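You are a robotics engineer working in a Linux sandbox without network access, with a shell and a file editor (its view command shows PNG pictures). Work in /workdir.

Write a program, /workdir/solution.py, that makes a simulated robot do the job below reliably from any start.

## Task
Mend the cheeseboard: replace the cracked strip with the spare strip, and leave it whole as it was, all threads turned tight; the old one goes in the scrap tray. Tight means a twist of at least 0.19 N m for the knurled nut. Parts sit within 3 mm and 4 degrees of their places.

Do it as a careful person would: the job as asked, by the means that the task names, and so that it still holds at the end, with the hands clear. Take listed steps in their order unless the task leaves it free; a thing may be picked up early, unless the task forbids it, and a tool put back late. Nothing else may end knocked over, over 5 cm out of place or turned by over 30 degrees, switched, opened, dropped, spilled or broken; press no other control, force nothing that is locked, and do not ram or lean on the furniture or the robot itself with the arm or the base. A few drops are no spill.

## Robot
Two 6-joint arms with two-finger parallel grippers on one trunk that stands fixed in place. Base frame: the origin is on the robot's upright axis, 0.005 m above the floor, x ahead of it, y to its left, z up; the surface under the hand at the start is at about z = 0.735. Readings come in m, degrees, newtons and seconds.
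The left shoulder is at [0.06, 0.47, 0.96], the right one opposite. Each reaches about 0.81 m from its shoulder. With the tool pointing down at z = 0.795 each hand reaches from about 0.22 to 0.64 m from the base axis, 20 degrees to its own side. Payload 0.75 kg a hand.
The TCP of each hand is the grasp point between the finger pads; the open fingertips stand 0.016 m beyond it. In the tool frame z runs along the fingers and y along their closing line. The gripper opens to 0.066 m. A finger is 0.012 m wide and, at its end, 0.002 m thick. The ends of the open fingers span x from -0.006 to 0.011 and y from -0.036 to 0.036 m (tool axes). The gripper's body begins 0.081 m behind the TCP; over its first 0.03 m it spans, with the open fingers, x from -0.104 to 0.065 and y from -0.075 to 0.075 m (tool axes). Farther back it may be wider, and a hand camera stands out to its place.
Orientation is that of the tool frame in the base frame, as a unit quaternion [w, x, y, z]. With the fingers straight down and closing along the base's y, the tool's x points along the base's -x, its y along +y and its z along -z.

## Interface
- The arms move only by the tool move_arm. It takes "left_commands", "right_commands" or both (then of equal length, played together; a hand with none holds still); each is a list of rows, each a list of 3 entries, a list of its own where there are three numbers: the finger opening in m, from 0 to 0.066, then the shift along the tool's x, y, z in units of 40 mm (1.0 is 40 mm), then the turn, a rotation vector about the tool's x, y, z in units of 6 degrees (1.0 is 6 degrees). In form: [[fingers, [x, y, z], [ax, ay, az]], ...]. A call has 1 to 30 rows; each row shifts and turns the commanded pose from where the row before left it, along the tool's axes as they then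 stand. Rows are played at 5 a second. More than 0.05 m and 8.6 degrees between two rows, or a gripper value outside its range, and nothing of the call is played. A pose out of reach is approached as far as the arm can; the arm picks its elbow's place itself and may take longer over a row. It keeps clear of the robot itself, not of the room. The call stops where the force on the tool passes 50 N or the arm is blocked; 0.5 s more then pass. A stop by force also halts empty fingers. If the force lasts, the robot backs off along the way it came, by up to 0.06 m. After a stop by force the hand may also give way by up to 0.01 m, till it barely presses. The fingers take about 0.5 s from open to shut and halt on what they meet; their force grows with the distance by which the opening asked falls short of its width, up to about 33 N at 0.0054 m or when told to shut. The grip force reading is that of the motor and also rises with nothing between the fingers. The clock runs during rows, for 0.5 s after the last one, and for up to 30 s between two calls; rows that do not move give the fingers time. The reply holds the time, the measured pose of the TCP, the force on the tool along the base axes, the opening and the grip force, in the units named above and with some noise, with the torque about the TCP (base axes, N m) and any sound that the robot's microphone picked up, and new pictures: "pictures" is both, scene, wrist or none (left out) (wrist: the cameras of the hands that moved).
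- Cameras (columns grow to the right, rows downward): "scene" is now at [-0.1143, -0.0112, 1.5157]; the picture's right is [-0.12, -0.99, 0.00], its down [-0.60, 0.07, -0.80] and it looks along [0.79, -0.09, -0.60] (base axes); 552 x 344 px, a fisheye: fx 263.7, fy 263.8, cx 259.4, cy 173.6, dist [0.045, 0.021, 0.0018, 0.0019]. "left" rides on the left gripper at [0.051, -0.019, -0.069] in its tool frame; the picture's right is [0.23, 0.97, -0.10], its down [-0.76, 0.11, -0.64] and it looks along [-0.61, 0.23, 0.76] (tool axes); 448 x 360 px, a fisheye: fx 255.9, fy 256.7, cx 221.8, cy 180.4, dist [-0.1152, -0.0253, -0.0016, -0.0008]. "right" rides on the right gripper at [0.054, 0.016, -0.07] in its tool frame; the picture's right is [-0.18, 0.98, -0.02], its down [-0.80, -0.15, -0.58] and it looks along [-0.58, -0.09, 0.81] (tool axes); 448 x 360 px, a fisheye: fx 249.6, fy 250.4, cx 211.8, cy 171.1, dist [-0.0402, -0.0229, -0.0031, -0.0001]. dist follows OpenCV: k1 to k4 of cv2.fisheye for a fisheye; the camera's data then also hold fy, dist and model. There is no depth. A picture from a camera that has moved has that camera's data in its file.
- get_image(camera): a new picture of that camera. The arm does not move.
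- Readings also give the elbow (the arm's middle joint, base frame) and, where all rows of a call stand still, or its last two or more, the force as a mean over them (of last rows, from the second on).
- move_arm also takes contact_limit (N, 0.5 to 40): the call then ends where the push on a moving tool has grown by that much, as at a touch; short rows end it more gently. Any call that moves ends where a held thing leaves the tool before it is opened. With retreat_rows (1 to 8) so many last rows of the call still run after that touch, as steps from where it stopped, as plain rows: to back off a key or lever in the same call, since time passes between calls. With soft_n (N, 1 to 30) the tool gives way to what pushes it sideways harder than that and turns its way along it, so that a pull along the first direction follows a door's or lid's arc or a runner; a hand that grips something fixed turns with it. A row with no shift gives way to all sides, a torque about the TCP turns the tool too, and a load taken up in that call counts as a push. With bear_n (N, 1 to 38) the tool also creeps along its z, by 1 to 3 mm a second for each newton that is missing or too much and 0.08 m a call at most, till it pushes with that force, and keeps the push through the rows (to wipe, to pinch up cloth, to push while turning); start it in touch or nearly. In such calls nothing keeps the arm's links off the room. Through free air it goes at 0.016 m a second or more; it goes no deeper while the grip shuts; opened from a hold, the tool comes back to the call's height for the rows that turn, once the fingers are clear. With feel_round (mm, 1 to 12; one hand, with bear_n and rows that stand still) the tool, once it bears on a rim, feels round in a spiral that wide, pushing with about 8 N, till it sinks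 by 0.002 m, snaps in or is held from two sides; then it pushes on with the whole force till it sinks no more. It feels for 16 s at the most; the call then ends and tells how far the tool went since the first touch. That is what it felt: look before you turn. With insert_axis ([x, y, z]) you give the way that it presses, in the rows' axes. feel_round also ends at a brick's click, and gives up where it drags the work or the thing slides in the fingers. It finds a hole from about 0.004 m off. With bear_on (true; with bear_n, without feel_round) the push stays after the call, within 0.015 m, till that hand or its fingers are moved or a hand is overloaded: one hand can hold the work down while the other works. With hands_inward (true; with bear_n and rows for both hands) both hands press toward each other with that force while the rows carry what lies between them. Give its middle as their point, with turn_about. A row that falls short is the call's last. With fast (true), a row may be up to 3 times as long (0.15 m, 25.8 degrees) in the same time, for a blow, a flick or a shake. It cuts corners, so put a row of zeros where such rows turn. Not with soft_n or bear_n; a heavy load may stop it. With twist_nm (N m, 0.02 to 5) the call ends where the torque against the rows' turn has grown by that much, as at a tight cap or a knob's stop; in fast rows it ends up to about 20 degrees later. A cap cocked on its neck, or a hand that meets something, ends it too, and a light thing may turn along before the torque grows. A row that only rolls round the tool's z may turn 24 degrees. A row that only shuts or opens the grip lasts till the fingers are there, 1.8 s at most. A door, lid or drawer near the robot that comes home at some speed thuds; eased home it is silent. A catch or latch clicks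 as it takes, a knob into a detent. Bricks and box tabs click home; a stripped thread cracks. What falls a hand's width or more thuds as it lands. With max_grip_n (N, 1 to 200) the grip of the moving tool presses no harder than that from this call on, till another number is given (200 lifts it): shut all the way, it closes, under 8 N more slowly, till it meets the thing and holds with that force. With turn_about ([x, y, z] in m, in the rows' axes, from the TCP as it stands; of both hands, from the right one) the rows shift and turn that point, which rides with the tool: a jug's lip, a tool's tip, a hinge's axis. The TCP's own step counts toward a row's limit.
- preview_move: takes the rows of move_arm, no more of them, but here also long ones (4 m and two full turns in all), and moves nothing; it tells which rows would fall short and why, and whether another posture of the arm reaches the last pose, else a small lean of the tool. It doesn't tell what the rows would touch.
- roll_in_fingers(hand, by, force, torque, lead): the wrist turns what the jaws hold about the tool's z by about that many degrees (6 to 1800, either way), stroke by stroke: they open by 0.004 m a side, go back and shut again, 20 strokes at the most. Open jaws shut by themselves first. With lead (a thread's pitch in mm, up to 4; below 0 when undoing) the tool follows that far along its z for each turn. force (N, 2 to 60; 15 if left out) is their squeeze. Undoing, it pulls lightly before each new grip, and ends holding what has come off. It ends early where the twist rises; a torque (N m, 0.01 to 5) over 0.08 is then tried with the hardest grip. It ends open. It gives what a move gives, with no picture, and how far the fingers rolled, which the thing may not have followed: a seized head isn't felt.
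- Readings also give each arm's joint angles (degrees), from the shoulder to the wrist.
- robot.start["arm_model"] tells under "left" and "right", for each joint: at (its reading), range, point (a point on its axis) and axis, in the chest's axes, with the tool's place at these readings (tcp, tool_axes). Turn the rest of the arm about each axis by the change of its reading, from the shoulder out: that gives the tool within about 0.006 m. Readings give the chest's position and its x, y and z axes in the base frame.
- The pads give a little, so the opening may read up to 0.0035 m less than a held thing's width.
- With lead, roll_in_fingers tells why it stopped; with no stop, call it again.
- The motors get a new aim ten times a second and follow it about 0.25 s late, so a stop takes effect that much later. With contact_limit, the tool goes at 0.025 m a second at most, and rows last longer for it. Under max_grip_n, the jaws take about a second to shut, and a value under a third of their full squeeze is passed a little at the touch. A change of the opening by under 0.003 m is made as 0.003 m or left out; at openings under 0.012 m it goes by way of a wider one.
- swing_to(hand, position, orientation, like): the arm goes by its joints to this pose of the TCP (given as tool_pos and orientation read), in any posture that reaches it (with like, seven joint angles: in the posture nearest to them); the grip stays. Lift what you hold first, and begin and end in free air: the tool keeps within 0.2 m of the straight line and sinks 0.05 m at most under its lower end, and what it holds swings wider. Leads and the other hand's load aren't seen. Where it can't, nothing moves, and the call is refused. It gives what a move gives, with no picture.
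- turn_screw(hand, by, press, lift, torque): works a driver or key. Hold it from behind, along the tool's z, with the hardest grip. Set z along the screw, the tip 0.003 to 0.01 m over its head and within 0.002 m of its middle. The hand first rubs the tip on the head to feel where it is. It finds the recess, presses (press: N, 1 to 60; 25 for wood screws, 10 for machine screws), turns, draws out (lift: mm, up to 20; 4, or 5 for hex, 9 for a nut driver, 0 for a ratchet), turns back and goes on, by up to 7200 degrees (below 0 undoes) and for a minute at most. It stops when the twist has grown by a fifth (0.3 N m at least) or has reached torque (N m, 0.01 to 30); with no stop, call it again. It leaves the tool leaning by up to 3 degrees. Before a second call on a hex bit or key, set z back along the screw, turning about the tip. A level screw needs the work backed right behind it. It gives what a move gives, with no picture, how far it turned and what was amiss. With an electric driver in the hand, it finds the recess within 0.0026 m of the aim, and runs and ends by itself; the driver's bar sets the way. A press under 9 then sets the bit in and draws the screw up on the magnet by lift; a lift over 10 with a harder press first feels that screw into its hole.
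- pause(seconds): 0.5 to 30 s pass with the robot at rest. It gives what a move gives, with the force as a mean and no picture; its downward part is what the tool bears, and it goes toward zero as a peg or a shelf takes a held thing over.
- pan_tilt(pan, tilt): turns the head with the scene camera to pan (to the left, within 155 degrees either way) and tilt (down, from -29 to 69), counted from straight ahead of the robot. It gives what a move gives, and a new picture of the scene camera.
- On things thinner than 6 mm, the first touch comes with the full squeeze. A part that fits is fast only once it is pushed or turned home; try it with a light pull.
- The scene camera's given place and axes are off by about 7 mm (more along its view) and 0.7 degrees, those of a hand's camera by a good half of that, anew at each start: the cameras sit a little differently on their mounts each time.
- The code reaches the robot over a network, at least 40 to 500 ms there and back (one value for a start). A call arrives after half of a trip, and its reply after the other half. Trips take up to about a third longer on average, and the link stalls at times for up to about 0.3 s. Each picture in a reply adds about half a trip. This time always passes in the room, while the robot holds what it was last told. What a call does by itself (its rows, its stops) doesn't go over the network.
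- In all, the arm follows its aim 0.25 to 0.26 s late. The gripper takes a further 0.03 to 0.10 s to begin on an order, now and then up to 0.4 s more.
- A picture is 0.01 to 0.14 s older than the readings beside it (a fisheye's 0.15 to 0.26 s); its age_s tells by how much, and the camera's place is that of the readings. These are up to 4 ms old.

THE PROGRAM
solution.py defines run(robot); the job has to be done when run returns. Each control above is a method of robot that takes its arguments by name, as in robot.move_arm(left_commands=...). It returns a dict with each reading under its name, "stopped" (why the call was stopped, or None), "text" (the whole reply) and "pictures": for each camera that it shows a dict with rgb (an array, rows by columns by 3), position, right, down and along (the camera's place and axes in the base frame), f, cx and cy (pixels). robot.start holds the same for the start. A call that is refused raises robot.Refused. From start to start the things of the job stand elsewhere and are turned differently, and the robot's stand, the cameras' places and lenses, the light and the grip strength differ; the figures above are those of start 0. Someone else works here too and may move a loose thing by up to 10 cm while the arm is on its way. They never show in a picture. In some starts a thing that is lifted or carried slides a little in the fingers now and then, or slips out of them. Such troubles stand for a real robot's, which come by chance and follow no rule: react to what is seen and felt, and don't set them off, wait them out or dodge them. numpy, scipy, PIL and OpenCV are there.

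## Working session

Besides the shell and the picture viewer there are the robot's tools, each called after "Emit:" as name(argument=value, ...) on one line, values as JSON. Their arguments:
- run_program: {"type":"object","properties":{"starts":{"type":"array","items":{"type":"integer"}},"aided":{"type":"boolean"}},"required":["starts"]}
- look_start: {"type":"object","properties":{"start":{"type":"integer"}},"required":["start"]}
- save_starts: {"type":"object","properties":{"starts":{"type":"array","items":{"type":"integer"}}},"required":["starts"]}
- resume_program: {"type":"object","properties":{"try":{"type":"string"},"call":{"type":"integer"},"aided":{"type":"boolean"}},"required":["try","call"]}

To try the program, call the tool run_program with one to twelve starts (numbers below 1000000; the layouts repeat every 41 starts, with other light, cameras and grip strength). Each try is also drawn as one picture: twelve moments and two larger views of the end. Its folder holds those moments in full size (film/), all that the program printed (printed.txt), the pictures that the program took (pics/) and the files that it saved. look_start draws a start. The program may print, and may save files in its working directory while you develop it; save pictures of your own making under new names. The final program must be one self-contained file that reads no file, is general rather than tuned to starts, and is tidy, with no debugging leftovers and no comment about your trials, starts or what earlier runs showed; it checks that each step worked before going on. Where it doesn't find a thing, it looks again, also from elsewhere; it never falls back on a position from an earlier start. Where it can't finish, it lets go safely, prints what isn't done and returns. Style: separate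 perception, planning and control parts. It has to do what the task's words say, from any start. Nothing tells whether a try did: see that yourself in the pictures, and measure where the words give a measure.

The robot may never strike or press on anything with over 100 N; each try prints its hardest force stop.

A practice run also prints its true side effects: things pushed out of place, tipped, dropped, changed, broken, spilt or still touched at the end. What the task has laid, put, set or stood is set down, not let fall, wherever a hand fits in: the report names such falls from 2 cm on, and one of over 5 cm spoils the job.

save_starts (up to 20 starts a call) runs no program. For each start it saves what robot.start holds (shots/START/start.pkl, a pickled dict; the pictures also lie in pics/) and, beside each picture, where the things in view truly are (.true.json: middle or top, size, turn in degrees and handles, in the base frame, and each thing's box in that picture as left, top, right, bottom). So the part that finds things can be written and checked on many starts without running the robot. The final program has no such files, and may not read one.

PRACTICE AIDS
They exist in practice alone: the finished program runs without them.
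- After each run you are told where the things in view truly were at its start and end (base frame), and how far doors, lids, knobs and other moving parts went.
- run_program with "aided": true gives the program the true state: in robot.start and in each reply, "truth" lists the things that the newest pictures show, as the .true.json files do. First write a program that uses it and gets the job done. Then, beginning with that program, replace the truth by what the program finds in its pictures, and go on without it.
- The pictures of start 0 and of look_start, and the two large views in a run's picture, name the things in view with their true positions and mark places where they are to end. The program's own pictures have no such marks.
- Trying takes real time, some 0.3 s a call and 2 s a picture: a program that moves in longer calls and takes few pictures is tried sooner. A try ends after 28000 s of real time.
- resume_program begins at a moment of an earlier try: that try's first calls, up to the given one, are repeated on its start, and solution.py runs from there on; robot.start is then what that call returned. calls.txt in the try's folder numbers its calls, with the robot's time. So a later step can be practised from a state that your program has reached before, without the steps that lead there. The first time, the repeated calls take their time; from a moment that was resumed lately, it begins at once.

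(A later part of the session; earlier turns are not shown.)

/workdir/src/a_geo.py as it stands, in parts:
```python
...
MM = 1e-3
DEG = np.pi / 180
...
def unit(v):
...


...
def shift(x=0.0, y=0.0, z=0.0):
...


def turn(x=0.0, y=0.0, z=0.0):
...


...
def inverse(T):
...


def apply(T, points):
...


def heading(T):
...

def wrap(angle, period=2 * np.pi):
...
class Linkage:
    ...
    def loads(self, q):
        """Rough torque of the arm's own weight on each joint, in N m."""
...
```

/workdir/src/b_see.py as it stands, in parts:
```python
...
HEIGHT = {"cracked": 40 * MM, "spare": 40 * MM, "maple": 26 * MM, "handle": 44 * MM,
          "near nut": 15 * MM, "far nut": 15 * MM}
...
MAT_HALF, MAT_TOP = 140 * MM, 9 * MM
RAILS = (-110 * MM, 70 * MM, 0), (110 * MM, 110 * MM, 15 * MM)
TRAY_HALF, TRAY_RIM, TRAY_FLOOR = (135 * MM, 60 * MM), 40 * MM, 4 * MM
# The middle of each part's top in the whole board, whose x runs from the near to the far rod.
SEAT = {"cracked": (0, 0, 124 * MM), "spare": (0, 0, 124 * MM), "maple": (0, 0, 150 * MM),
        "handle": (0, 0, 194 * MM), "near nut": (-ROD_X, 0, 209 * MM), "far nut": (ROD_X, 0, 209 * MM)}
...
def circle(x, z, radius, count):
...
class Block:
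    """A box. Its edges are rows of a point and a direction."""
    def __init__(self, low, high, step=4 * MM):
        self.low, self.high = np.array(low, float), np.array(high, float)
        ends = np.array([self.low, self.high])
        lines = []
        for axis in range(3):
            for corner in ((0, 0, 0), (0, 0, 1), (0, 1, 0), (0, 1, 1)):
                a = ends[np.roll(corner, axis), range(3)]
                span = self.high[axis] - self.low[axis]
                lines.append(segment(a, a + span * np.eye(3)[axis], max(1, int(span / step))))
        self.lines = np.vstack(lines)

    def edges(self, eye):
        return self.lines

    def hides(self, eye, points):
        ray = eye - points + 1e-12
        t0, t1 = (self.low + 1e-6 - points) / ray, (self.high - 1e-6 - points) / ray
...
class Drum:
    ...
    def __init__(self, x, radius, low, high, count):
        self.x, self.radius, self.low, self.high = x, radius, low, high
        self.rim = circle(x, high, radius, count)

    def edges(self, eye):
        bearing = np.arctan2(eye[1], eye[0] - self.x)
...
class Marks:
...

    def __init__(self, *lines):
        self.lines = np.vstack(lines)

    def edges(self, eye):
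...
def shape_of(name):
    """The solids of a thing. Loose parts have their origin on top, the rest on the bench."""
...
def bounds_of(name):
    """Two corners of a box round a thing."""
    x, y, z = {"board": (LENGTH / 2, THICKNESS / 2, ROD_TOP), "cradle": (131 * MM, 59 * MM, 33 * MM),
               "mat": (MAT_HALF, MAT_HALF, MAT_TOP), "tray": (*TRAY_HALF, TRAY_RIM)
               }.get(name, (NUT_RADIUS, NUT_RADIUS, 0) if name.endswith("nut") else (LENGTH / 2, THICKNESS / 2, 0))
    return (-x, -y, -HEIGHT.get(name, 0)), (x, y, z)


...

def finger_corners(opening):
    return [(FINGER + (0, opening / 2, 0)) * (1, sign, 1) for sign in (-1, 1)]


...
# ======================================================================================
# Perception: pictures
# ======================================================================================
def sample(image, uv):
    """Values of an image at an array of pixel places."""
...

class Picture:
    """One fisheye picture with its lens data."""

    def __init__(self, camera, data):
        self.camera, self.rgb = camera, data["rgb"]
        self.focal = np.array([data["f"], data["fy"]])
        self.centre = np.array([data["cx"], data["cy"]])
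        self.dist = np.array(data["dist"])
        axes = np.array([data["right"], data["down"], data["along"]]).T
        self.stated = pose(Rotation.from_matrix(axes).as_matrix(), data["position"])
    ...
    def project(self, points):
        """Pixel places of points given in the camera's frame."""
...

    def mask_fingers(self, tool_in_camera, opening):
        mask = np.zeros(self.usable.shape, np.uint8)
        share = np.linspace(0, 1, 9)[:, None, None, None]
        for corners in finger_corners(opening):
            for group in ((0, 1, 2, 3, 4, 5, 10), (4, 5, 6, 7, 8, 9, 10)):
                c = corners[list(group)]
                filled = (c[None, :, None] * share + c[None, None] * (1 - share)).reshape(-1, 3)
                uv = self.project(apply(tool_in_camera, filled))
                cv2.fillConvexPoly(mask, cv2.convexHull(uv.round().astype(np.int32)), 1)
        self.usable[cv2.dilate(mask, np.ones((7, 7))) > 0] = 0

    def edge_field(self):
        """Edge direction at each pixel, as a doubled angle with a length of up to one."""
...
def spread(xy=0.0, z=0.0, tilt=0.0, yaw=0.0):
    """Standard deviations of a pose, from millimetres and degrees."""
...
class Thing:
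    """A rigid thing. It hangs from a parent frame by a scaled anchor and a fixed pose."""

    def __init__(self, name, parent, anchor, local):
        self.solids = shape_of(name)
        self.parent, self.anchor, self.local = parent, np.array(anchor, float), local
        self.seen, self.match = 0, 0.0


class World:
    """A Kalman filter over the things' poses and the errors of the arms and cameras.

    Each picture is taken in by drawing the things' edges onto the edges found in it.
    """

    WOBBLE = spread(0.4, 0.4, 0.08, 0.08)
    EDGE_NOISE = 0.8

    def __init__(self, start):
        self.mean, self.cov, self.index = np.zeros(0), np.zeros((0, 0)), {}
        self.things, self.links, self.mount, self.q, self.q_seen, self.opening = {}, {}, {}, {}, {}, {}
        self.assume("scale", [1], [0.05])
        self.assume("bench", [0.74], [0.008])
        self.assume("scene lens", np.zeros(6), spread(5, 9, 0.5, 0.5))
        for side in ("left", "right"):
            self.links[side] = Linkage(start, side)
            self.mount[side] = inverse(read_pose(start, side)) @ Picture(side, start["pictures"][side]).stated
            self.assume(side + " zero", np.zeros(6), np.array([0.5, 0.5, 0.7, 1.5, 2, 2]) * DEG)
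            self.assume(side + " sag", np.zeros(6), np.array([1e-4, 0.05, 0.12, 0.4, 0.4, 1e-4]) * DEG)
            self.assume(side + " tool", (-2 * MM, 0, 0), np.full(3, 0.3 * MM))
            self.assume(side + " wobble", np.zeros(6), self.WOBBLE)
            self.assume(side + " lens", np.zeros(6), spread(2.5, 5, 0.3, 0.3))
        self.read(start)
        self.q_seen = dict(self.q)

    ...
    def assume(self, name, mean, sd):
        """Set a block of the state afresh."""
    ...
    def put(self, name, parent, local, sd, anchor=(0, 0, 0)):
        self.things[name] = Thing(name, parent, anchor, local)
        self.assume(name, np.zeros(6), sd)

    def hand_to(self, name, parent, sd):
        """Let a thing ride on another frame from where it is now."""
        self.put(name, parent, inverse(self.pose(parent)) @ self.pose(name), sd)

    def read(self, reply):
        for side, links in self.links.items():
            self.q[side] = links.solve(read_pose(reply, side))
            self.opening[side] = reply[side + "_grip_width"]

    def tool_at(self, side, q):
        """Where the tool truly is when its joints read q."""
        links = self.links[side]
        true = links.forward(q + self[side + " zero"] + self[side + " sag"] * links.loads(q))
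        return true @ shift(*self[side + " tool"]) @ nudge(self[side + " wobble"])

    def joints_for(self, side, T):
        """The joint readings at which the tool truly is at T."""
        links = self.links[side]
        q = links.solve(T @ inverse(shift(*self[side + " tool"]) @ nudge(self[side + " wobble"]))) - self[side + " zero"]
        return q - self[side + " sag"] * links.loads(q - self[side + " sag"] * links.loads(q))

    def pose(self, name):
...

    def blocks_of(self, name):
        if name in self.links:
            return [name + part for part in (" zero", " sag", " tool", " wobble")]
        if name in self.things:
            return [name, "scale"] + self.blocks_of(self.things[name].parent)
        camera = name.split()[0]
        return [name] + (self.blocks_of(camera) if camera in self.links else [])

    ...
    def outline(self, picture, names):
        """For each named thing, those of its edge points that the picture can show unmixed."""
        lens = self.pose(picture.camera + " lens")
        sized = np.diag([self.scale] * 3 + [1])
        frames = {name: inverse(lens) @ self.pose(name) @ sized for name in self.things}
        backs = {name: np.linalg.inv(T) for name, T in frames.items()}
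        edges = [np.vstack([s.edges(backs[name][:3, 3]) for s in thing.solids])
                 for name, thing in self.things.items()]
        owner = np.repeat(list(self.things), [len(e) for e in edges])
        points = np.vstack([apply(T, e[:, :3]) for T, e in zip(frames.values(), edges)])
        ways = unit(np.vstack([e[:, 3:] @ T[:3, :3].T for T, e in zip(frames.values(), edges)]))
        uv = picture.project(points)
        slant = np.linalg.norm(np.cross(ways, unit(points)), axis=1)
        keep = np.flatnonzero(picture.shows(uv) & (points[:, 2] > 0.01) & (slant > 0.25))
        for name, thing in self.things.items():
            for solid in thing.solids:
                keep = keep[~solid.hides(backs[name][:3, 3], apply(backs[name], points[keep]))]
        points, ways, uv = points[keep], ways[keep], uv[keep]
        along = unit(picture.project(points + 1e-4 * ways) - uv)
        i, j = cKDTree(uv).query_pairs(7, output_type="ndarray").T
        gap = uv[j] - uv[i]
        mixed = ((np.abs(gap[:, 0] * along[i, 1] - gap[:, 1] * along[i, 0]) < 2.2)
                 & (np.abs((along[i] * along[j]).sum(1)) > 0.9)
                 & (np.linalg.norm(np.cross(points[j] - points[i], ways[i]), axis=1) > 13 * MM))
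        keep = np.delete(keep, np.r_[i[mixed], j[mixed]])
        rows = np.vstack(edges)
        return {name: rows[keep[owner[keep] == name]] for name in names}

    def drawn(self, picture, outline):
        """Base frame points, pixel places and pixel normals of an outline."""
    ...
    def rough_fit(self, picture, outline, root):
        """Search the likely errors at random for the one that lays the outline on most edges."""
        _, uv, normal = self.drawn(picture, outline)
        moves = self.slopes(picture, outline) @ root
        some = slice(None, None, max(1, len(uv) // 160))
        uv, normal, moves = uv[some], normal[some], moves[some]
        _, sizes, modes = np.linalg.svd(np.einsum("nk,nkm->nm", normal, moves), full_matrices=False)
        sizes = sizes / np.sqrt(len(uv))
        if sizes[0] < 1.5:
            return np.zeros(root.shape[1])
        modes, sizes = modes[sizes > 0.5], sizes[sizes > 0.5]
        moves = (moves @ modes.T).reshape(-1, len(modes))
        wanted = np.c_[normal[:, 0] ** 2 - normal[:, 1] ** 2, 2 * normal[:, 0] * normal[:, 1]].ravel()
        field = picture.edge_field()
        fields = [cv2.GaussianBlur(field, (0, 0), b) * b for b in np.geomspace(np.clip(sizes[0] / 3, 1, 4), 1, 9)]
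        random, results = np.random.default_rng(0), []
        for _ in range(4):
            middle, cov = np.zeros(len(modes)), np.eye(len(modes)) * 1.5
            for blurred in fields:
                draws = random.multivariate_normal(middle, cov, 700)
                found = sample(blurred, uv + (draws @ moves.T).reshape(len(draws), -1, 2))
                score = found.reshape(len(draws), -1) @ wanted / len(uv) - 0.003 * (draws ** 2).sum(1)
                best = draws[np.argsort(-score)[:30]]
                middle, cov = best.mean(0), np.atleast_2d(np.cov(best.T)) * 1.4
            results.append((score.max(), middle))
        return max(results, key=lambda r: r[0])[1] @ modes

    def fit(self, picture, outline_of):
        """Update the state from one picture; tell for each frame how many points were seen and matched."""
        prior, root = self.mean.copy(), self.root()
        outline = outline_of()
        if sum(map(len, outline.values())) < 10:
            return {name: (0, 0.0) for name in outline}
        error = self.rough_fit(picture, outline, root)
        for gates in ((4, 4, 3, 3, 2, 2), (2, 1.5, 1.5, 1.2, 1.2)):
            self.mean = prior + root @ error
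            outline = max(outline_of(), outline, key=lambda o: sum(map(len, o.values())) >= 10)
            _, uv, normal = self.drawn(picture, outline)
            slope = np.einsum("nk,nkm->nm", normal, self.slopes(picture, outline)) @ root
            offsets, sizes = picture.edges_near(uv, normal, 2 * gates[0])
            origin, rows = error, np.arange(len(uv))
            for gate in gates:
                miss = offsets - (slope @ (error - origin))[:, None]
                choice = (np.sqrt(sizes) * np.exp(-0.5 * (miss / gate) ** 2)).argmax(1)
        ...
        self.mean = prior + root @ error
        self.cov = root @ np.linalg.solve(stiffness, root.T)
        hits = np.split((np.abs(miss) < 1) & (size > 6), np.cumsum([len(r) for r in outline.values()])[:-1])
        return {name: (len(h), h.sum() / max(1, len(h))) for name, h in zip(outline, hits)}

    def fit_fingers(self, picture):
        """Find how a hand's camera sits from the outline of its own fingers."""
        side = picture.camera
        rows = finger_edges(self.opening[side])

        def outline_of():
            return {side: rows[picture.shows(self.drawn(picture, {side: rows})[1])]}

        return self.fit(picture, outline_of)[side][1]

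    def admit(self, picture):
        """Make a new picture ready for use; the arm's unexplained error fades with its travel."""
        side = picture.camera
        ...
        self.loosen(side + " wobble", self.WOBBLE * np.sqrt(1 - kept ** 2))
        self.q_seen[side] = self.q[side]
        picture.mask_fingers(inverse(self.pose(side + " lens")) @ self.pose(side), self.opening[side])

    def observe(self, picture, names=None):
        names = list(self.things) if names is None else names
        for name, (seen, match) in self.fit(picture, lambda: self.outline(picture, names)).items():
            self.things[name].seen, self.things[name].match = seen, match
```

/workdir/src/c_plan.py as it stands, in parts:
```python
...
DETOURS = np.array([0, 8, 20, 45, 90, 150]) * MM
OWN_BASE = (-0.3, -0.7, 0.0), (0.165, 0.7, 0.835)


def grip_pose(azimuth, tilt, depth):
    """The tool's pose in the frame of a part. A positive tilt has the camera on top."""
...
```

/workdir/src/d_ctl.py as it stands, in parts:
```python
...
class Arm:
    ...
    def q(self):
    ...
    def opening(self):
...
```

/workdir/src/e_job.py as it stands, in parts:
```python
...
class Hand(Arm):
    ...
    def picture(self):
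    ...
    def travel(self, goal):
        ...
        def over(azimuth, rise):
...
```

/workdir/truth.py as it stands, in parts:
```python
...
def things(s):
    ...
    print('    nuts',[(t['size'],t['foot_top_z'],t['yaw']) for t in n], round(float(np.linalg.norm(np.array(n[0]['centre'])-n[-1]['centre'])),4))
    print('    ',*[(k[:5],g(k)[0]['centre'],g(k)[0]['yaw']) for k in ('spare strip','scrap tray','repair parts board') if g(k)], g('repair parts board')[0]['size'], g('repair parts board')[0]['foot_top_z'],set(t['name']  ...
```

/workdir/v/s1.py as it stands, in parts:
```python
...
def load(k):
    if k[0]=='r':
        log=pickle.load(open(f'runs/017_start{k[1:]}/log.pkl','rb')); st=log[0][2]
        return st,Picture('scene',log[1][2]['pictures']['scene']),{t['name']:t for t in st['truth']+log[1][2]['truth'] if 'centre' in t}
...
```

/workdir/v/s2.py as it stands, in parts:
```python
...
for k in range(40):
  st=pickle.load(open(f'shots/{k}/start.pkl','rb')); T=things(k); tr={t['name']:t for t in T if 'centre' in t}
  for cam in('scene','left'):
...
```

View /workdir/v/a.png

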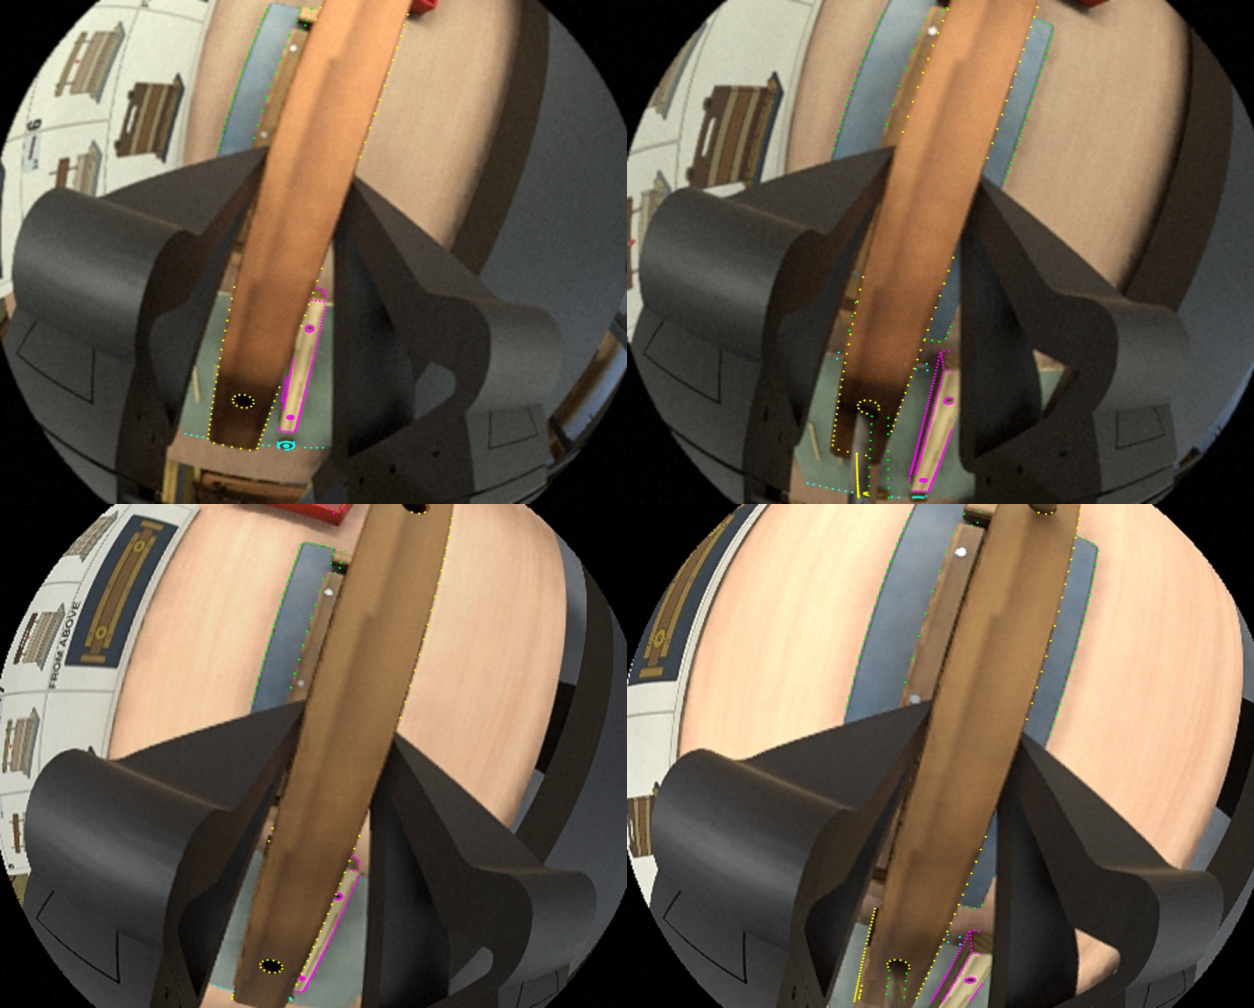

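```bash
cd /workdir && cp -r src src_v1 && python3 - <<'E'
import re
s=open('src/b_see.py').read()
s=s.replace('''RAILS = (-110 * MM, 70 * MM, 0), (110 * MM, 110 * MM, 15 * MM)
''','')
s=s.replace('''TRAY_HALF, TRAY_RIM, TRAY_FLOOR = (135 * MM, 60 * MM), 40 * MM, 4 * MM
''','''TRAY_HALF, TRAY_RIM = (135 * MM, 60 * MM), 40 * MM
LEVEL = {"tray": 4 * MM, "cradle": 13 * MM, "mat": MAT_TOP, "bench": 0.0}
''')
s=s.replace('''    return (-x, -y, -HEIGHT.get(name, 0)), (x, y, z)
''','''    return np.array([(-x, -y, -HEIGHT.get(name, 0)), (x, y, z)])


def size_of(name, face=0):
    """Length, width and height of a part that has rolled over by so many quarter turns."""
    return np.ptp(bounds_of(name), axis=0)[[0, 2, 1] if face % 2 else [0, 1, 2]]


def lying(name, face, scale):
    """The pose of a resting thing over the point of the ground under its middle."""
    if name not in HEIGHT:
        return np.eye(4)
    return shift(z=size_of(name, face)[2] * scale / 2) @ turn(x=face * np.pi / 2) @ shift(z=HEIGHT[name] * scale / 2)
''')
s=s.replace('''    def mask_fingers(self, tool_in_camera, opening):
        mask = np.zeros(self.usable.shape, np.uint8)
        share = np.linspace(0, 1, 9)[:, None, None, None]
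        for corners in finger_corners(opening):
            for group in ((0, 1, 2, 3, 4, 5, 10), (4, 5, 6, 7, 8, 9, 10)):
                c = corners[list(group)]
                filled = (c[None, :, None] * share + c[None, None] * (1 - share)).reshape(-1, 3)
                uv = self.project(apply(tool_in_camera, filled))
                cv2.fillConvexPoly(mask, cv2.convexHull(uv.round().astype(np.int32)), 1)
        self.usable[cv2.dilate(mask, np.ones((7, 7))) > 0] = 0
''','''    def covered_by(self, bodies):
        """A mask of what some convex bodies cover, each given by its corners in the camera's frame."""
        mask, share = np.zeros(self.usable.shape, np.uint8), np.linspace(0, 1, 9)[:, None, None, None]
        for corners in bodies:
            filled = (corners[None, :, None] * share + corners[None, None] * (1 - share)).reshape(-1, 3)
            cv2.fillConvexPoly(mask, cv2.convexHull(self.project(filled).round().astype(np.int32)), 1)
        return cv2.dilate(mask, np.ones((7, 7))) > 0

    def mask_fingers(self, tool_in_camera, opening):
        self.usable[self.covered_by(apply(tool_in_camera, corners[group]) for corners in finger_corners(opening)
                                    for group in ([0, 1, 2, 3, 4, 5, 10], [4, 5, 6, 7, 8, 9, 10]))] = 0

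    def likeness(self, name):
        """Where the colour suits a thing: red for the tray, pale grey for the mat, warm for wood and brass."""
        red, green, blue = cv2.split(self.smooth + 3)
        if name == "tray":
            return red > 1.7 * green
        if name == "mat":
            return (red < 1.38 * blue) & (green > 90)
        return (red > 1.25 * blue) & (red < 2.2 * green)
''')
s=s.replace('''class Picture:
''','''def doubled(normal):
    """Pixel directions with their angle doubled, so that opposite ones are alike."""
    return np.c_[normal[:, 0] ** 2 - normal[:, 1] ** 2, 2 * normal[:, 0] * normal[:, 1]]


class Picture:
''')
s=s.replace('''np.c_[normal[:, 0] ** 2 - normal[:, 1] ** 2, 2 * normal[:, 0] * normal[:, 1]].ravel()''','doubled(normal).ravel()')
s=s.replace('''    def __init__(self, name, parent, anchor, local):
        self.solids = shape_of(name)
        self.parent, self.anchor, self.local = parent, np.array(anchor, float), local
        self.seen, self.match = 0, 0.0
''','''    def __init__(self, name, parent, anchor, local):
        self.solids = shape_of(name)
        self.parent, self.anchor, self.local = parent, np.array(anchor, float), local
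''')
s=s.replace('''class World:
    """A Kalman''','''class Filter:
    """A Kalman''')
s=s.replace('''        self.assume("scale", [1], [0.05])
''','''        self.lost = set()
        self.assume("scale", [1], [0.05])
''')
s=s.replace('''        self.assume(name, np.zeros(6), sd)

    def hand_to(self, name, parent, sd):
        """Let a thing ride on another frame from where it is now."""
        self.put(name, parent, inverse(self.pose(parent)) @ self.pose(name), sd)
''','''        self.assume(name, np.zeros(6), sd)
        self.lost.discard(name)

    def group(self, name):
        """A thing and all that rides on it."""
        return [name] + [rider for other, thing in self.things.items() if thing.parent == name
                         for rider in self.group(other)]

    @property
    def known(self):
        missing = {rider for name in self.lost for rider in self.group(name)}
        return [name for name in self.things if name not in missing]

    def fork(self):
        """A copy on which a guess can be tried."""
        other = copy.copy(self)
        other.__dict__ = {key: copy.copy(value) for key, value in vars(self).items()}
        return other

    def adopt(self, other):
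        vars(self).update(vars(other))
''')
s=s.replace('''        frames = {name: inverse(lens) @ self.pose(name) @ sized for name in self.things}
''','''        things = {name: self.things[name] for name in self.known}
        frames = {name: inverse(lens) @ self.pose(name) @ sized for name in things}
''')
s=s.replace('''                 for name, thing in self.things.items()]
        owner = np.repeat(list(self.things),''','''                 for name, thing in things.items()]
        owner = np.repeat(list(things),''')
s=s.replace('''        for name, thing in self.things.items():
            for solid in thing.solids:''','''        for name, thing in things.items():
            for solid in thing.solids:''')
s=s.replace('''        """Update the state from one picture; tell for each frame how many points were seen and matched."""''','''        """Update the state from one picture."""''')
s=s.replace('''            return {name: (0, 0.0) for name in outline}
''','''            return
''')
s=s.replace('''        hits = np.split((np.abs(miss) < 1) & (size > 6), np.cumsum([len(r) for r in outline.values()])[:-1])
        return {name: (len(h), h.sum() / max(1, len(h))) for name, h in zip(outline, hits)}
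''','')
s=s.replace("        return self.fit(picture, outline_of)[side][1]","        self.fit(picture, outline_of)")
s=s[:s.index('    def observe(self')]+'''    def observe(self, picture, names=None):
        if self.known:
            self.fit(picture, lambda: self.outline(picture, names or self.known))

    def support(self, picture, names):
        """How many edge points of these things the picture should show, and how well it does, up to one."""
        outline = self.outline(picture, names)
        count = sum(map(len, outline.values()))
        if count == 0:
            return 0, 0.0
        _, uv, normal = self.drawn(picture, outline)
        found = sample(picture.edge_field(), uv[:, None] + np.array([-0.7, 0, 0.7])[:, None] * normal[:, None])
        return count, float((found.mean(1) * balanced(normal)).sum())


def balanced(normal):
    """Weighted edge directions, in which the few short edges of a long thing count for more."""
    wanted = doubled(normal)
    weight = 1 / (np.maximum(wanted @ wanted.T, 0).mean(1) + 0.15)
    return wanted * (weight / weight.sum())[:, None]


class World(Filter):
    """The bench with the things of the job, and the search for those whose place isn't known."""

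    LOOSE = "tray", "cradle", "mat", "spare"
    TILE = 0.16
    SURE, DOUBTFUL = 0.45, 0.25

    def __init__(self, start):
        super().__init__(start)
        for name in self.LOOSE:
            self.put(name, "bench", turn(z=-np.pi / 2), spread())
        self.put("board", "cradle", np.eye(4), spread(0.3, 0.2, 0.05, 0.1))
        for name in ("cracked", "maple", "handle", "near nut", "far nut"):
            self.put(name, "board", np.eye(4), spread(0.2, 0.5 if name.endswith("nut") else 0.2, 0, 0.1), SEAT[name])
        self.lost.update(self.LOOSE)

    def seat(self, name):
        return self.pose("board") @ shift(*np.array(SEAT[name]) * self.scale)

    def off_seat(self, name):
        return (inverse(self.seat(name)) @ self.pose(name))[:3, 3]

    def middle(self, name):
        return apply(self.pose(name), bounds_of(name).mean(0) * self.scale)

    def face(self, name):
        """By how many quarter turns a part has rolled over."""
        T = self.pose(name)
        return int(round(np.arctan2(T[2, 1], T[2, 2]) / (np.pi / 2))) % 4

    def ground(self, point):
        """What lies under a point."""
        for name in LEVEL:
            if name == "bench" or name not in self.lost and np.all(
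                    np.abs(apply(inverse(self.pose(name)), point)[:2]) < bounds_of(name)[1, :2] * self.scale):
                return name

    def lay(self, name, point, yaw, face, sd):
        """Note that a thing rests with its middle over a point."""
        level = LEVEL[self.ground(point)] if name in HEIGHT else 0.0
        self.put(name, "bench", shift(*point[:2]) @ turn(z=yaw) @ lying(name, face, self.scale),
                 sd[[0, 2, 1, 3, 5, 4]] if face % 2 else sd, (0, 0, level))

    def lose(self, name):
        if self.things[name].parent != "bench":
            self.put(name, "bench", inverse(self.pose("bench")) @ self.pose(name), spread())
        self.lost.add(name)

    def template(self, name, eye):
        """The edges of a thing and its riders that show from a point in its frame."""
        sized = np.diag([self.scale] * 3 + [1])
        frames = {rider: inverse(self.pose(name)) @ self.pose(rider) @ sized for rider in self.group(name)}
        solids = [(T, np.linalg.inv(T), solid) for rider, T in frames.items() for solid in self.things[rider].solids]
        edges = [(T, solid.edges(apply(back, eye))) for T, back, solid in solids]
        rows = np.vstack([np.hstack([apply(T, e[:, :3]), e[:, 3:] @ T[:3, :3].T]) for T, e in edges])
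        rows = rows[::1 + len(rows) // 330]
        for _, back, solid in solids:
            rows = rows[~solid.hides(apply(back, eye), apply(back, rows[:, :3]))]
        return rows

    def candidates(self, picture, name, faces, tiles):
        """Places at which a thing's edges and colour suit the picture, the best first."""
        back, blur = inverse(self.pose(picture.camera + " lens")), 1.5 if picture.camera == "scene" else 2.5
        blocks = [(other, solid) for other in self.known if other not in LEVEL for solid in self.things[other].solids]
        free = ~picture.covered_by(apply(back @ self.pose(other), solid.corners * self.scale)
                                   for other, solid in blocks if len(solid.corners))
        field = cv2.GaussianBlur(picture.edge_field() * free[..., None], (0, 0), blur) * blur
        likeness = picture.likeness(name) * free * picture.usable
        span = 45 if name in ("cradle", "mat") else 90
        found = []
        for (x, y), face in itertools.product(tiles, faces):
            middle = np.array([x, y, self["bench"][0] + (MAT_TOP / 2 if name in HEIGHT else 0)])
            step = 1.3 * blur * np.linalg.norm(apply(back, middle)) / picture.focal[0]
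            grid = np.arange(-self.TILE / 2, self.TILE / 2, max(step, 3 * MM))
            shifts = np.array(list(itertools.product(grid, grid, [0])))
            shifts = shifts[picture.shows_near(picture.project(apply(back, middle + shifts)))]
            turns = [0] if name.endswith("nut") and face % 2 == 0 else np.arange(-span, span, 3) * DEG
            for yaw in heading(self.pose(name)) + np.array(turns if len(shifts) else []):
                T = back @ shift(*middle) @ turn(z=yaw) @ lying(name, face, self.scale)
                rows = self.template(name, inverse(T)[:3, 3])
                points, moves = apply(T, rows[:, :3]), (shifts @ back[:3, :3].T)[:, None]
                inner = (points + np.roll(points, len(points) // 3, 0) + np.roll(points, len(points) // 2, 0)) / 3
                colour = sample(likeness, picture.project(inner[::1 + len(inner) // 12] + moves)).mean(1)
                some = np.flatnonzero(colour > 0.3)
                if len(some):
                    along = unit(picture.project(points + 1e-4 * rows[:, 3:] @ T[:3, :3].T) - picture.project(points))
                    edges = sample(field, picture.project(points + moves[some])).reshape(len(some), -1)
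                    score = edges @ balanced(along[:, ::-1] * (-1, 1)).ravel() * np.sqrt(colour[some])
                    found.append((score.max(), middle + shifts[some[score.argmax()]], yaw, face))
        return [place for _, *place in sorted(found, key=lambda entry: -entry[0])]

    def find(self, picture, name, tiles=None, faces=(0,)):
        """Search a picture for a lost thing, by default round its last place; tell whether it was found."""
        if tiles is None:
            tiles = self.middle(name)[:2] + np.array(list(itertools.product((-0.5, 0.5), repeat=2))) * self.TILE
        best, winner = self.SURE, None
        for point, yaw, face in self.candidates(picture, name, faces, tiles)[:5]:
            trial = self.fork()
            trial.lay(name, point, yaw, face, spread(6, 0.5, 0.3, 2) if name in HEIGHT else spread(8, 0, 0, 2))
            trial.observe(picture, trial.group(name))
            count, support = trial.support(picture, trial.group(name))
            if count >= 25 and support > best:
                best, winner = support, trial
        if winner:
            self.adopt(winner)
        return winner is not None
'''
s=s.replace('''        self.lines = np.vstack(lines)

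    def edges(self, eye):
        return self.lines

    def hides(self, eye, points):
        ray =''','''        self.lines, self.corners = np.vstack(lines), np.array(list(itertools.product(*ends.T)))

    def edges(self, eye):
        return self.lines

    def hides(self, eye, points):
        ray =''')
s=s.replace('''        self.rim = circle(x, high, radius, count)
''','''        self.rim = circle(x, high, radius, count)
        self.corners = np.vstack([circle(x, z, radius, 8)[:, :3] for z in (low, high)])
''')
s=s.replace('''    def __init__(self, *lines):
        self.lines = np.vstack(lines)
''','''    def __init__(self, *lines):
        self.lines, self.corners = np.vstack(lines), ()
''')
s=s.replace('''    def covered_by(self''','''    def shows_near(self, uv):
        return np.all((uv > -20) & (uv < np.array(self.usable.shape[::-1]) + 20), axis=-1)

    def covered_by(self''')
open('src/b_see.py','w').write(s)
E
cat > v/s3.py <<'E'
import sys,pickle,time; sys.path.insert(0,'src'); sys.path.insert(0,'.')
from b_see import *
from truth import things
TN={'cradle':'board cradle','spare':'spare strip','mat':'repair parts board','tray':'scrap tray'}
def load(k):
    if k[0]=='r':
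        log=pickle.load(open(f'runs/017_start{k[1:]}/log.pkl','rb')); st=log[0][2]
        return st,Picture('scene',log[1][2]['pictures']['scene']),{t['name']:t for t in st['truth']+log[1][2]['truth'] if 'centre' in t}
    st=pickle.load(open(f'shots/{k}/start.pkl','rb'))
    return st,Picture('scene',st['pictures']['scene']),{t['name']:t for t in things(k) if 'centre' in t}
BENCH=list(itertools.product(np.arange(.29,.65,.16),np.arange(-.4,.6,.16)))
World.SURE=0.1
for k in sys.argv[1:]:
    st,p,tr=load(k); W=World(st); W.admit(p); res=[]; t0=time.time(); sup={}
    for n in W.LOOSE:
        if W.find(p,n,BENCH): sup[n]=W.support(p,W.group(n))
    for n in W.LOOSE:
        if n in W.lost: res.append(n+' LOST'); continue
        if TN[n] not in tr: res.append(f'{n} ? {sup[n][1]:.2f}'); continue
        d=np.linalg.norm(W.middle(n)[:2]-tr[TN[n]]['centre'][:2])*1000
        res.append(f"{n} {sup[n][0]}/{sup[n][1]:.2f} d{d:.0f} y{wrap(heading(W.pose(n))/DEG-tr[TN[n]]['yaw'],180):.0f}"+'!!'*int(d>30))
    print(k,' | '.join(res),f"s{W.scale-tr['handle strip']['size'][0]/.22:.3f} {time.time()-t0:.0f}s",flush=True)
E
export OMP_NUM_THREADS=1; (python3 v/s3.py r1 r2 r3 r4 $(seq 0 19) > v/o1.txt 2>&1 & python3 v/s3.py r5 r6 r8 r9 $(seq 20 39) >v/o2.txt 2>&1; wait); cat v/o1.txt v/o2.txt
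```

```text
r1 tray 72/0.84 d17 y1 | cradle 764/0.53 d12 y1 | mat 172/0.48 d13 y1 | spare 137/0.58 d13 y1 s-0.021 31s
r2 tray 72/0.90 d16 y0 | cradle 798/0.55 d11 y0 | mat 149/0.66 d5 y0 | spare 221/0.47 d8 y-0 s-0.026 17s
r3 tray 72/0.90 d17 y0 | cradle 818/0.56 d17 y1 | mat 132/0.64 d17 y2 | spare 151/0.52 d11 y1 s-0.013 18s
r4 tray 72/0.88 d13 y-0 | cradle 759/0.54 d12 y-0 | mat 169/0.68 d14 y-0 | spare 136/0.60 d15 y-1 s-0.019 22s
0 tray 72/0.92 d18 y1 | cradle 753/0.53 d21 y1 | mat 172/0.67 d28 y2 | spare 201/0.48 d30 y1 s-0.034 16s
1 tray 72/0.78 d29 y-0 | cradle 775/0.55 d5 y-0 | mat 172/0.51 d1 y0 | spare 173/0.54 d2 y-0 s-0.022 23s
2 tray 72/0.90 d5 y0 | cradle 798/0.56 d4 y-0 | mat 148/0.66 d11 y0 | spare 227/0.49 d10 y-0 s-0.032 19s
3 tray 72/0.89 d19 y0 | cradle 831/0.55 d18 y1 | mat 134/0.63 d19 y1 | spare 149/0.50 d11 y1 s-0.013 26s
4 tray 72/0.87 d12 y-0 | cradle 765/0.55 d12 y-0 | mat 171/0.69 d14 y-0 | spare 137/0.63 d14 y-0 s-0.022 23s
5 tray 72/0.90 d5 y0 | cradle 820/0.58 d4 y1 | mat 157/0.67 d9 y1 | spare 195/0.49 d4 y0 s-0.011 31s
6 tray 72/0.86 d7 y-0 | cradle 717/0.57 d6 y0 | mat 169/0.68 d3 y0 | spare 153/0.52 d6 y1 s-0.017 27s
7 tray 72/0.90 d7 y0 | cradle 796/0.59 d6 y1 | mat 159/0.70 d3 y1 | spare 169/0.52 d3 y1 s-0.017 27s
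8 tray 72/0.90 d13 y-0 | cradle 742/0.58 d9 y0 | mat 162/0.64 d10 y1 | spare 228/0.52 d13 y1 s-0.033 28s
9 tray 72/0.91 d17 y0 | cradle 827/0.59 d16 y0 | mat 114/0.44 d31 y1!! | spare 205/0.57 d16 y-0 s-0.009 29s
10 tray 72/0.88 d14 y0 | cradle 786/0.58 d13 y0 | mat 148/0.73 d13 y1 | spare 172/0.58 d14 y0 s-0.005 32s
11 tray 72/0.90 d8 y-1 | cradle 772/0.57 d3 y-0 | mat 161/0.69 d3 y0 | spare 217/0.60 d3 y0 s-0.016 30s
12 tray 72/0.83 d24 y2 | cradle 799/0.60 d25 y2 | mat 171/0.62 d59 y2!! | spare 220/0.45 d37 y4!! s-0.033 26s
13 tray 72/0.90 d22 y-0 | cradle ? 0.57 | mat ? 0.71 | spare 191/0.64 d16 y0 s-0.032 27s
14 tray 72/0.90 d3 y0 | cradle 802/0.57 d5 y0 | mat 155/0.58 d21 y-0 | spare 231/0.55 d6 y0 s-0.005 26s
15 tray 72/0.91 d2 y1 | cradle 824/0.53 d9 y1 | mat 139/0.59 d18 y1 | spare 170/0.48 d17 y1 s-0.036 23s
16 tray 72/0.86 d2 y-1 | cradle 815/0.59 d4 y1 | mat ? 0.72 | spare 238/0.54 d9 y0 s-0.026 21s
17 tray 72/0.90 d23 y1 | cradle 792/0.61 d21 y1 | mat 170/0.62 d23 y1 | spare 228/0.52 d25 y1 s-0.040 22s
18 tray 72/0.91 d21 y-0 | cradle 801/0.60 d22 y1 | mat 162/0.66 d21 y0 | spare 227/0.56 d22 y1 s0.008 18s
19 tray 72/0.83 d5 y0 | cradle 748/0.56 d7 y0 | mat 163/0.64 d8 y1 | spare 212/0.50 d8 y0 s0.000 14s
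r5 tray 72/0.92 d5 y1 | cradle 805/0.59 d8 y1 | mat 159/0.66 d17 y1 | spare 228/0.50 d14 y1 s-0.019 29s
r6 tray 72/0.87 d8 y-0 | cradle 751/0.56 d7 y0 | mat 167/0.68 d5 y0 | spare 158/0.53 d7 y1 s-0.015 18s
r8 tray 72/0.90 d13 y0 | cradle 796/0.58 d9 y1 | mat 161/0.64 d10 y1 | spare 228/0.51 d14 y1 s-0.033 20s
r9 tray 72/0.91 d27 y2 | cradle 804/0.58 d28 y1 | mat 161/0.39 d33 y-6!! | spare 237/0.57 d32 y1!! s-0.013 24s
20 tray 72/0.82 d34 y-1!! | cradle 760/0.50 d27 y-0 | mat 172/0.64 d27 y-0 | spare 169/0.54 d27 y-1 s-0.035 17s
21 tray 72/0.93 d7 y1 | cradle 795/0.61 d11 y1 | mat ? 0.60 | spare 233/0.54 d14 y1 s0.006 21s
22 tray 72/0.88 d5 y-1 | cradle 820/0.57 d10 y-0 | mat 167/0.62 d13 y0 | spare 172/0.47 d17 y-0 s0.011 24s
23 tray 72/0.86 d4 y-0 | cradle 765/0.56 d5 y-0 | mat 172/0.67 d5 y-0 | spare 228/0.54 d6 y-0 s-0.009 27s
24 tray 72/0.80 d3 y-1 | cradle 741/0.55 d5 y-1 | mat 170/0.65 d7 y-0 | spare 188/0.57 d7 y-1 s-0.018 29s
25 tray 72/0.87 d29 y-0 | cradle 758/0.58 d31 y0!! | mat ? 0.70 | spare 202/0.61 d31 y-0!! s0.020 32s
26 tray 72/0.93 d2 y-0 | cradle 760/0.54 d8 y0 | mat 166/0.67 d12 y1 | spare 186/0.50 d14 y0 s0.007 28s
27 tray 72/0.89 d14 y0 | cradle 796/0.59 d13 y-0 | mat 159/0.61 d10 y-0 | spare 174/0.54 d12 y-0 s-0.001 30s
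28 tray 72/0.85 d14 y-0 | cradle 783/0.54 d14 y0 | mat 172/0.60 d21 y-2 | spare 232/0.56 d16 y0 s-0.003 31s
29 tray 72/0.85 d12 y1 | cradle 795/0.62 d15 y1 | mat 159/0.68 d16 y1 | spare 226/0.52 d17 y1 s-0.005 25s
30 tray 72/0.90 d4 y-1 | cradle 765/0.55 d8 y-0 | mat 156/0.65 d8 y-0 | spare 193/0.49 d10 y-0 s-0.016 29s
31 tray 72/0.81 d9 y2 | cradle 807/0.55 d9 y1 | mat ? 0.70 | spare 192/0.47 d17 y1 s-0.030 27s
32 tray 72/0.83 d14 y1 | cradle 803/0.61 d18 y2 | mat 172/0.57 d21 y2 | spare 167/0.46 d16 y3 s0.003 25s
33 tray 72/0.88 d8 y-0 | cradle 782/0.61 d5 y-0 | mat ? 0.60 | spare 233/0.52 d1 y-1 s-0.021 23s
34 tray 72/0.91 d15 y1 | cradle 826/0.58 d10 y2 | mat 153/0.60 d6 y2 | spare 172/0.51 d8 y2 s-0.016 27s
35 tray 72/0.87 d19 y0 | cradle 815/0.59 d17 y0 | mat 119/0.58 d53 y-1!! | spare 232/0.55 d26 y0 s-0.048 21s
36 tray 72/0.92 d15 y-1 | cradle 795/0.58 d15 y0 | mat ? 0.61 | spare 226/0.51 d21 y0 s-0.033 18s
37 tray 72/0.87 d8 y-1 | cradle 653/0.50 d10 y1 | mat 172/0.67 d12 y0 | spare 202/0.51 d11 y-0 s-0.000 17s
38 tray 72/0.89 d4 y-0 | cradle 776/0.63 d1 y0 | mat 158/0.72 d4 y0 | spare 228/0.55 d4 y0 s-0.020 20s
39 tray 72/0.88 d9 y2 | cradle 782/0.59 d8 y1 | mat 172/0.51 d13 y1 | spare 228/0.54 d11 y2 s-0.005 16s
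```

```bash
cd /workdir && python3 - <<'E'
s=open('src/b_see.py').read()
s=s.replace('''        self.lines, self.corners = np.vstack(lines), np.array(list(itertools.product(*ends.T)))
''','''        self.lines = np.vstack(lines)
''').replace('''        self.corners = np.vstack([circle(x, z, radius, 8)[:, :3] for z in (low, high)])
''','').replace('''self.lines, self.corners = np.vstack(lines), ()''','self.lines = np.vstack(lines)')
a=s.index('    def shows_near'); b=s.index('    def likeness')
s=s[:a]+'''    def rays(self):
        """The line of sight of every second pixel."""
        rows, columns = np.mgrid[0.5:self.rgb.shape[0]:2, 0.5:self.rgb.shape[1]:2]
        flat = (np.dstack([columns, rows]) - self.centre) / self.focal
        angles = np.linspace(0, 1.5, 200)
        radii = angles * np.polyval([*self.dist[::-1], 1], np.minimum(angles, 1.15) ** 2)
        angle = np.interp(np.linalg.norm(flat, axis=2), radii, angles)[..., None]
        return np.dstack([unit(flat) * np.sin(angle), np.cos(angle)])

    def covered_by(self, solids):
        """A mask of what some solids cover. Each comes with the way from the camera's frame into its own."""
        rays = self.rays()
        mask = np.zeros(rays.shape[:2], np.uint8)
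        for back, solid in solids:
            mask |= solid.hides(back[:3, 3], apply(back, 2 * rays.reshape(-1, 3))).reshape(mask.shape)
        return cv2.dilate(cv2.resize(mask, self.usable.shape[::-1]), np.ones((7, 7))) > 0

    def mask_fingers(self, tool_in_camera, opening):
        mask = np.zeros(self.usable.shape, np.uint8)
        share = np.linspace(0, 1, 9)[:, None, None, None]
        for corners in finger_corners(opening):
            for group in ((0, 1, 2, 3, 4, 5, 10), (4, 5, 6, 7, 8, 9, 10)):
                c = corners[list(group)]
                filled = (c[None, :, None] * share + c[None, None] * (1 - share)).reshape(-1, 3)
                uv = self.project(apply(tool_in_camera, filled))
                cv2.fillConvexPoly(mask, cv2.convexHull(uv.round().astype(np.int32)), 1)
        self.usable[cv2.dilate(mask, np.ones((7, 7))) > 0] = 0

'''+s[b:]
s=s.replace('''def finger_corners''','''OWN_BASE = Block((-0.3, -0.7, 0.0), (0.165, 0.7, 0.835), 1.0)


def finger_corners''').replace('''* MM


OWN_BASE''','''* MM
OWN_BASE''')
s=s.replace('''        side = picture.camera
        if side not in self.links:
            self.mount[side] = picture.stated
            return
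        kept =''','''        camera = picture.camera
        if camera in self.links:
            self.fade_wobble(camera)
            picture.mask_fingers(inverse(self.pose(camera + " lens")) @ self.pose(camera), self.opening[camera])
        else:
            self.mount[camera] = picture.stated
        picture.usable[picture.covered_by([(self.pose(camera + " lens"), OWN_BASE)])] = 0

    def fade_wobble(self, side):
        """An arm's unexplained error is renewed as the arm travels."""
        kept =''').replace('''        self.q_seen[side] = self.q[side]
        picture.mask_fingers(inverse(self.pose(side + " lens")) @ self.pose(side), self.opening[side])
''','''        self.q_seen[side] = self.q[side]
''').replace('''"""Make a new picture ready for use; the arm's unexplained error fades with its travel."""''','''"""Make a new picture ready for use."""''')
s=s.replace('''        blocks = [(other, solid) for other in self.known if other not in LEVEL for solid in self.things[other].solids]
        free = ~picture.covered_by(apply(back @ self.pose(other), solid.corners * self.scale)
                                   for other, solid in blocks if len(solid.corners))
''','''        free = ~picture.covered_by((np.linalg.inv(back @ self.sized(other)), solid) for other in self.known
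                                   if other not in LEVEL for solid in self.things[other].solids)
''').replace('''            shifts = shifts[picture.shows_near(picture.project(apply(back, middle + shifts)))]
''','').replace('np.array(turns if len(shifts) else [])','np.array(turns)')
s=s.replace('''        sized = np.diag([self.scale] * 3 + [1])
''','').replace('self.pose(rider) @ sized','self.sized(rider)').replace('self.pose(name) @ sized','self.sized(name)')
s=s.replace('''    def blocks_of(self''','''    def sized(self, name):
        return self.pose(name) @ np.diag([self.scale] * 3 + [1])

    def blocks_of(self''')
s=s.replace("spread(5, 9, 0.5, 0.5)","spread(6, 10, 0.7, 0.7)")
open('src/b_see.py','w').write(s)
E
cat > v/s4.py <<'E'
import sys,pickle,time; sys.path.insert(0,'src'); sys.path.insert(0,'.')
from b_see import *
np.set_printoptions(precision=2,suppress=True,linewidth=200)
def pairs(d):
    log=pickle.load(open(f'runs/{d}/log.pkl','rb')); ch=pickle.load(open(f'runs/{d}/checks.pkl','rb'))
    for i,b in ch.items():
        _,S=pickle.loads(b); r=log[S['n']][2]
        if i==0 or 'left' not in (r.get('pictures') or {}): continue
        W=World(log[0][2]); W.__dict__.update(S['W']); W.lost=set()
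        for k,t in S['things'].items(): W.things[k]=Thing(k,t['parent'],t['anchor'],t['local'])
        p=Picture('left',r['pictures']['left']); W.admit(p); yield i,W,p
if __name__=='__main__':
  R={}; rng=np.random.default_rng(0)
  for d in (1,2,3,6,8,4,5):
    for i,W,p in pairs(f'017_start{d}'):
        for n,t in W.things.items():
            if t.parent in('board','cradle'): continue
            c,s=W.support(p,W.group(n))
            if c<25: continue
            key=n+(' held' if t.parent=='left' else ''); V=W.fork(); a=rng.uniform(0,7); V.mean[V.index[n][:2]]+=rng.uniform(.01,.1)*np.array([np.cos(a),np.sin(a)]); c2,s2=V.support(p,V.group(n))
            R.setdefault(key,[]).append((s,s2 if c2>=25 else 0))
            if s<.35 and t.parent!='left': print(d,i,key,c,round(s,2))
  for k,v in sorted(R.items()): v=np.array(v); print(k,len(v),np.percentile(v[:,0],[0,5,25,50,100]),np.percentile(v[:,1],[50,90,100]))
E
OMP_NUM_THREADS=1 python3 v/s4.py
```

```text
1 5 mat 106 0.07
1 5 near nut 35 0.11
1 5 far nut 52 0.04
1 7 far nut 30 0.02
1 9 far nut 43 0.14
1 14 near nut 35 0.1
1 18 mat 109 0.28
1 18 near nut 48 0.28
1 18 far nut 38 0.2
1 19 mat 55 0.2
1 19 far nut 38 0.02
2 8 mat 35 0.24
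2 8 handle 34 0.19
2 18 mat 85 0.27
2 18 near nut 36 0.26
2 18 far nut 25 0.25
3 14 far nut 40 0.27
3 16 far nut 40 0.27
3 18 mat 98 0.34
3 18 far nut 40 0.28
6 16 far nut 45 0.29
6 18 far nut 40 0.3
8 14 near nut 31 0.18
8 14 far nut 36 0.28
8 18 mat 112 0.32
8 18 near nut 48 0.33
8 18 far nut 39 0.24
cracked held 5 [0.28 0.3  0.36 0.65 0.82] [0.05 0.19 0.24]
cradle 42 [0.49 0.51 0.6  0.68 0.78] [0.09 0.24 0.55]
far nut 25 [0.02 0.03 0.25 0.3  0.81] [0.   0.01 0.03]
far nut held 5 [0.47 0.47 0.48 0.49 0.69] [0.   0.07 0.1 ]
handle 31 [0.19 0.4  0.53 0.69 0.91] [0.01 0.12 0.26]
handle held 10 [0.82 0.82 0.82 0.85 0.88] [0.   0.03 0.16]
maple 10 [0.57 0.59 0.66 0.71 0.86] [0.07 0.45 0.51]
maple held 9 [0.57 0.61 0.68 0.73 0.79] [0.   0.15 0.15]
mat 62 [0.07 0.27 0.51 0.61 0.89] [0.01 0.12 0.24]
near nut 20 [0.1  0.11 0.32 0.44 0.83] [-0.    0.05  0.09]
near nut held 5 [0.38 0.39 0.45 0.45 0.5 ] [0.   0.   0.01]
spare 16 [0.6  0.62 0.7  0.75 0.83] [0.03 0.17 0.35]
spare held 5 [0.73 0.74 0.75 0.76 0.81] [0.03 0.04 0.05]
tray 2 [0.8  0.8  0.82 0.84 0.87] [0.09 0.15 0.17]
```

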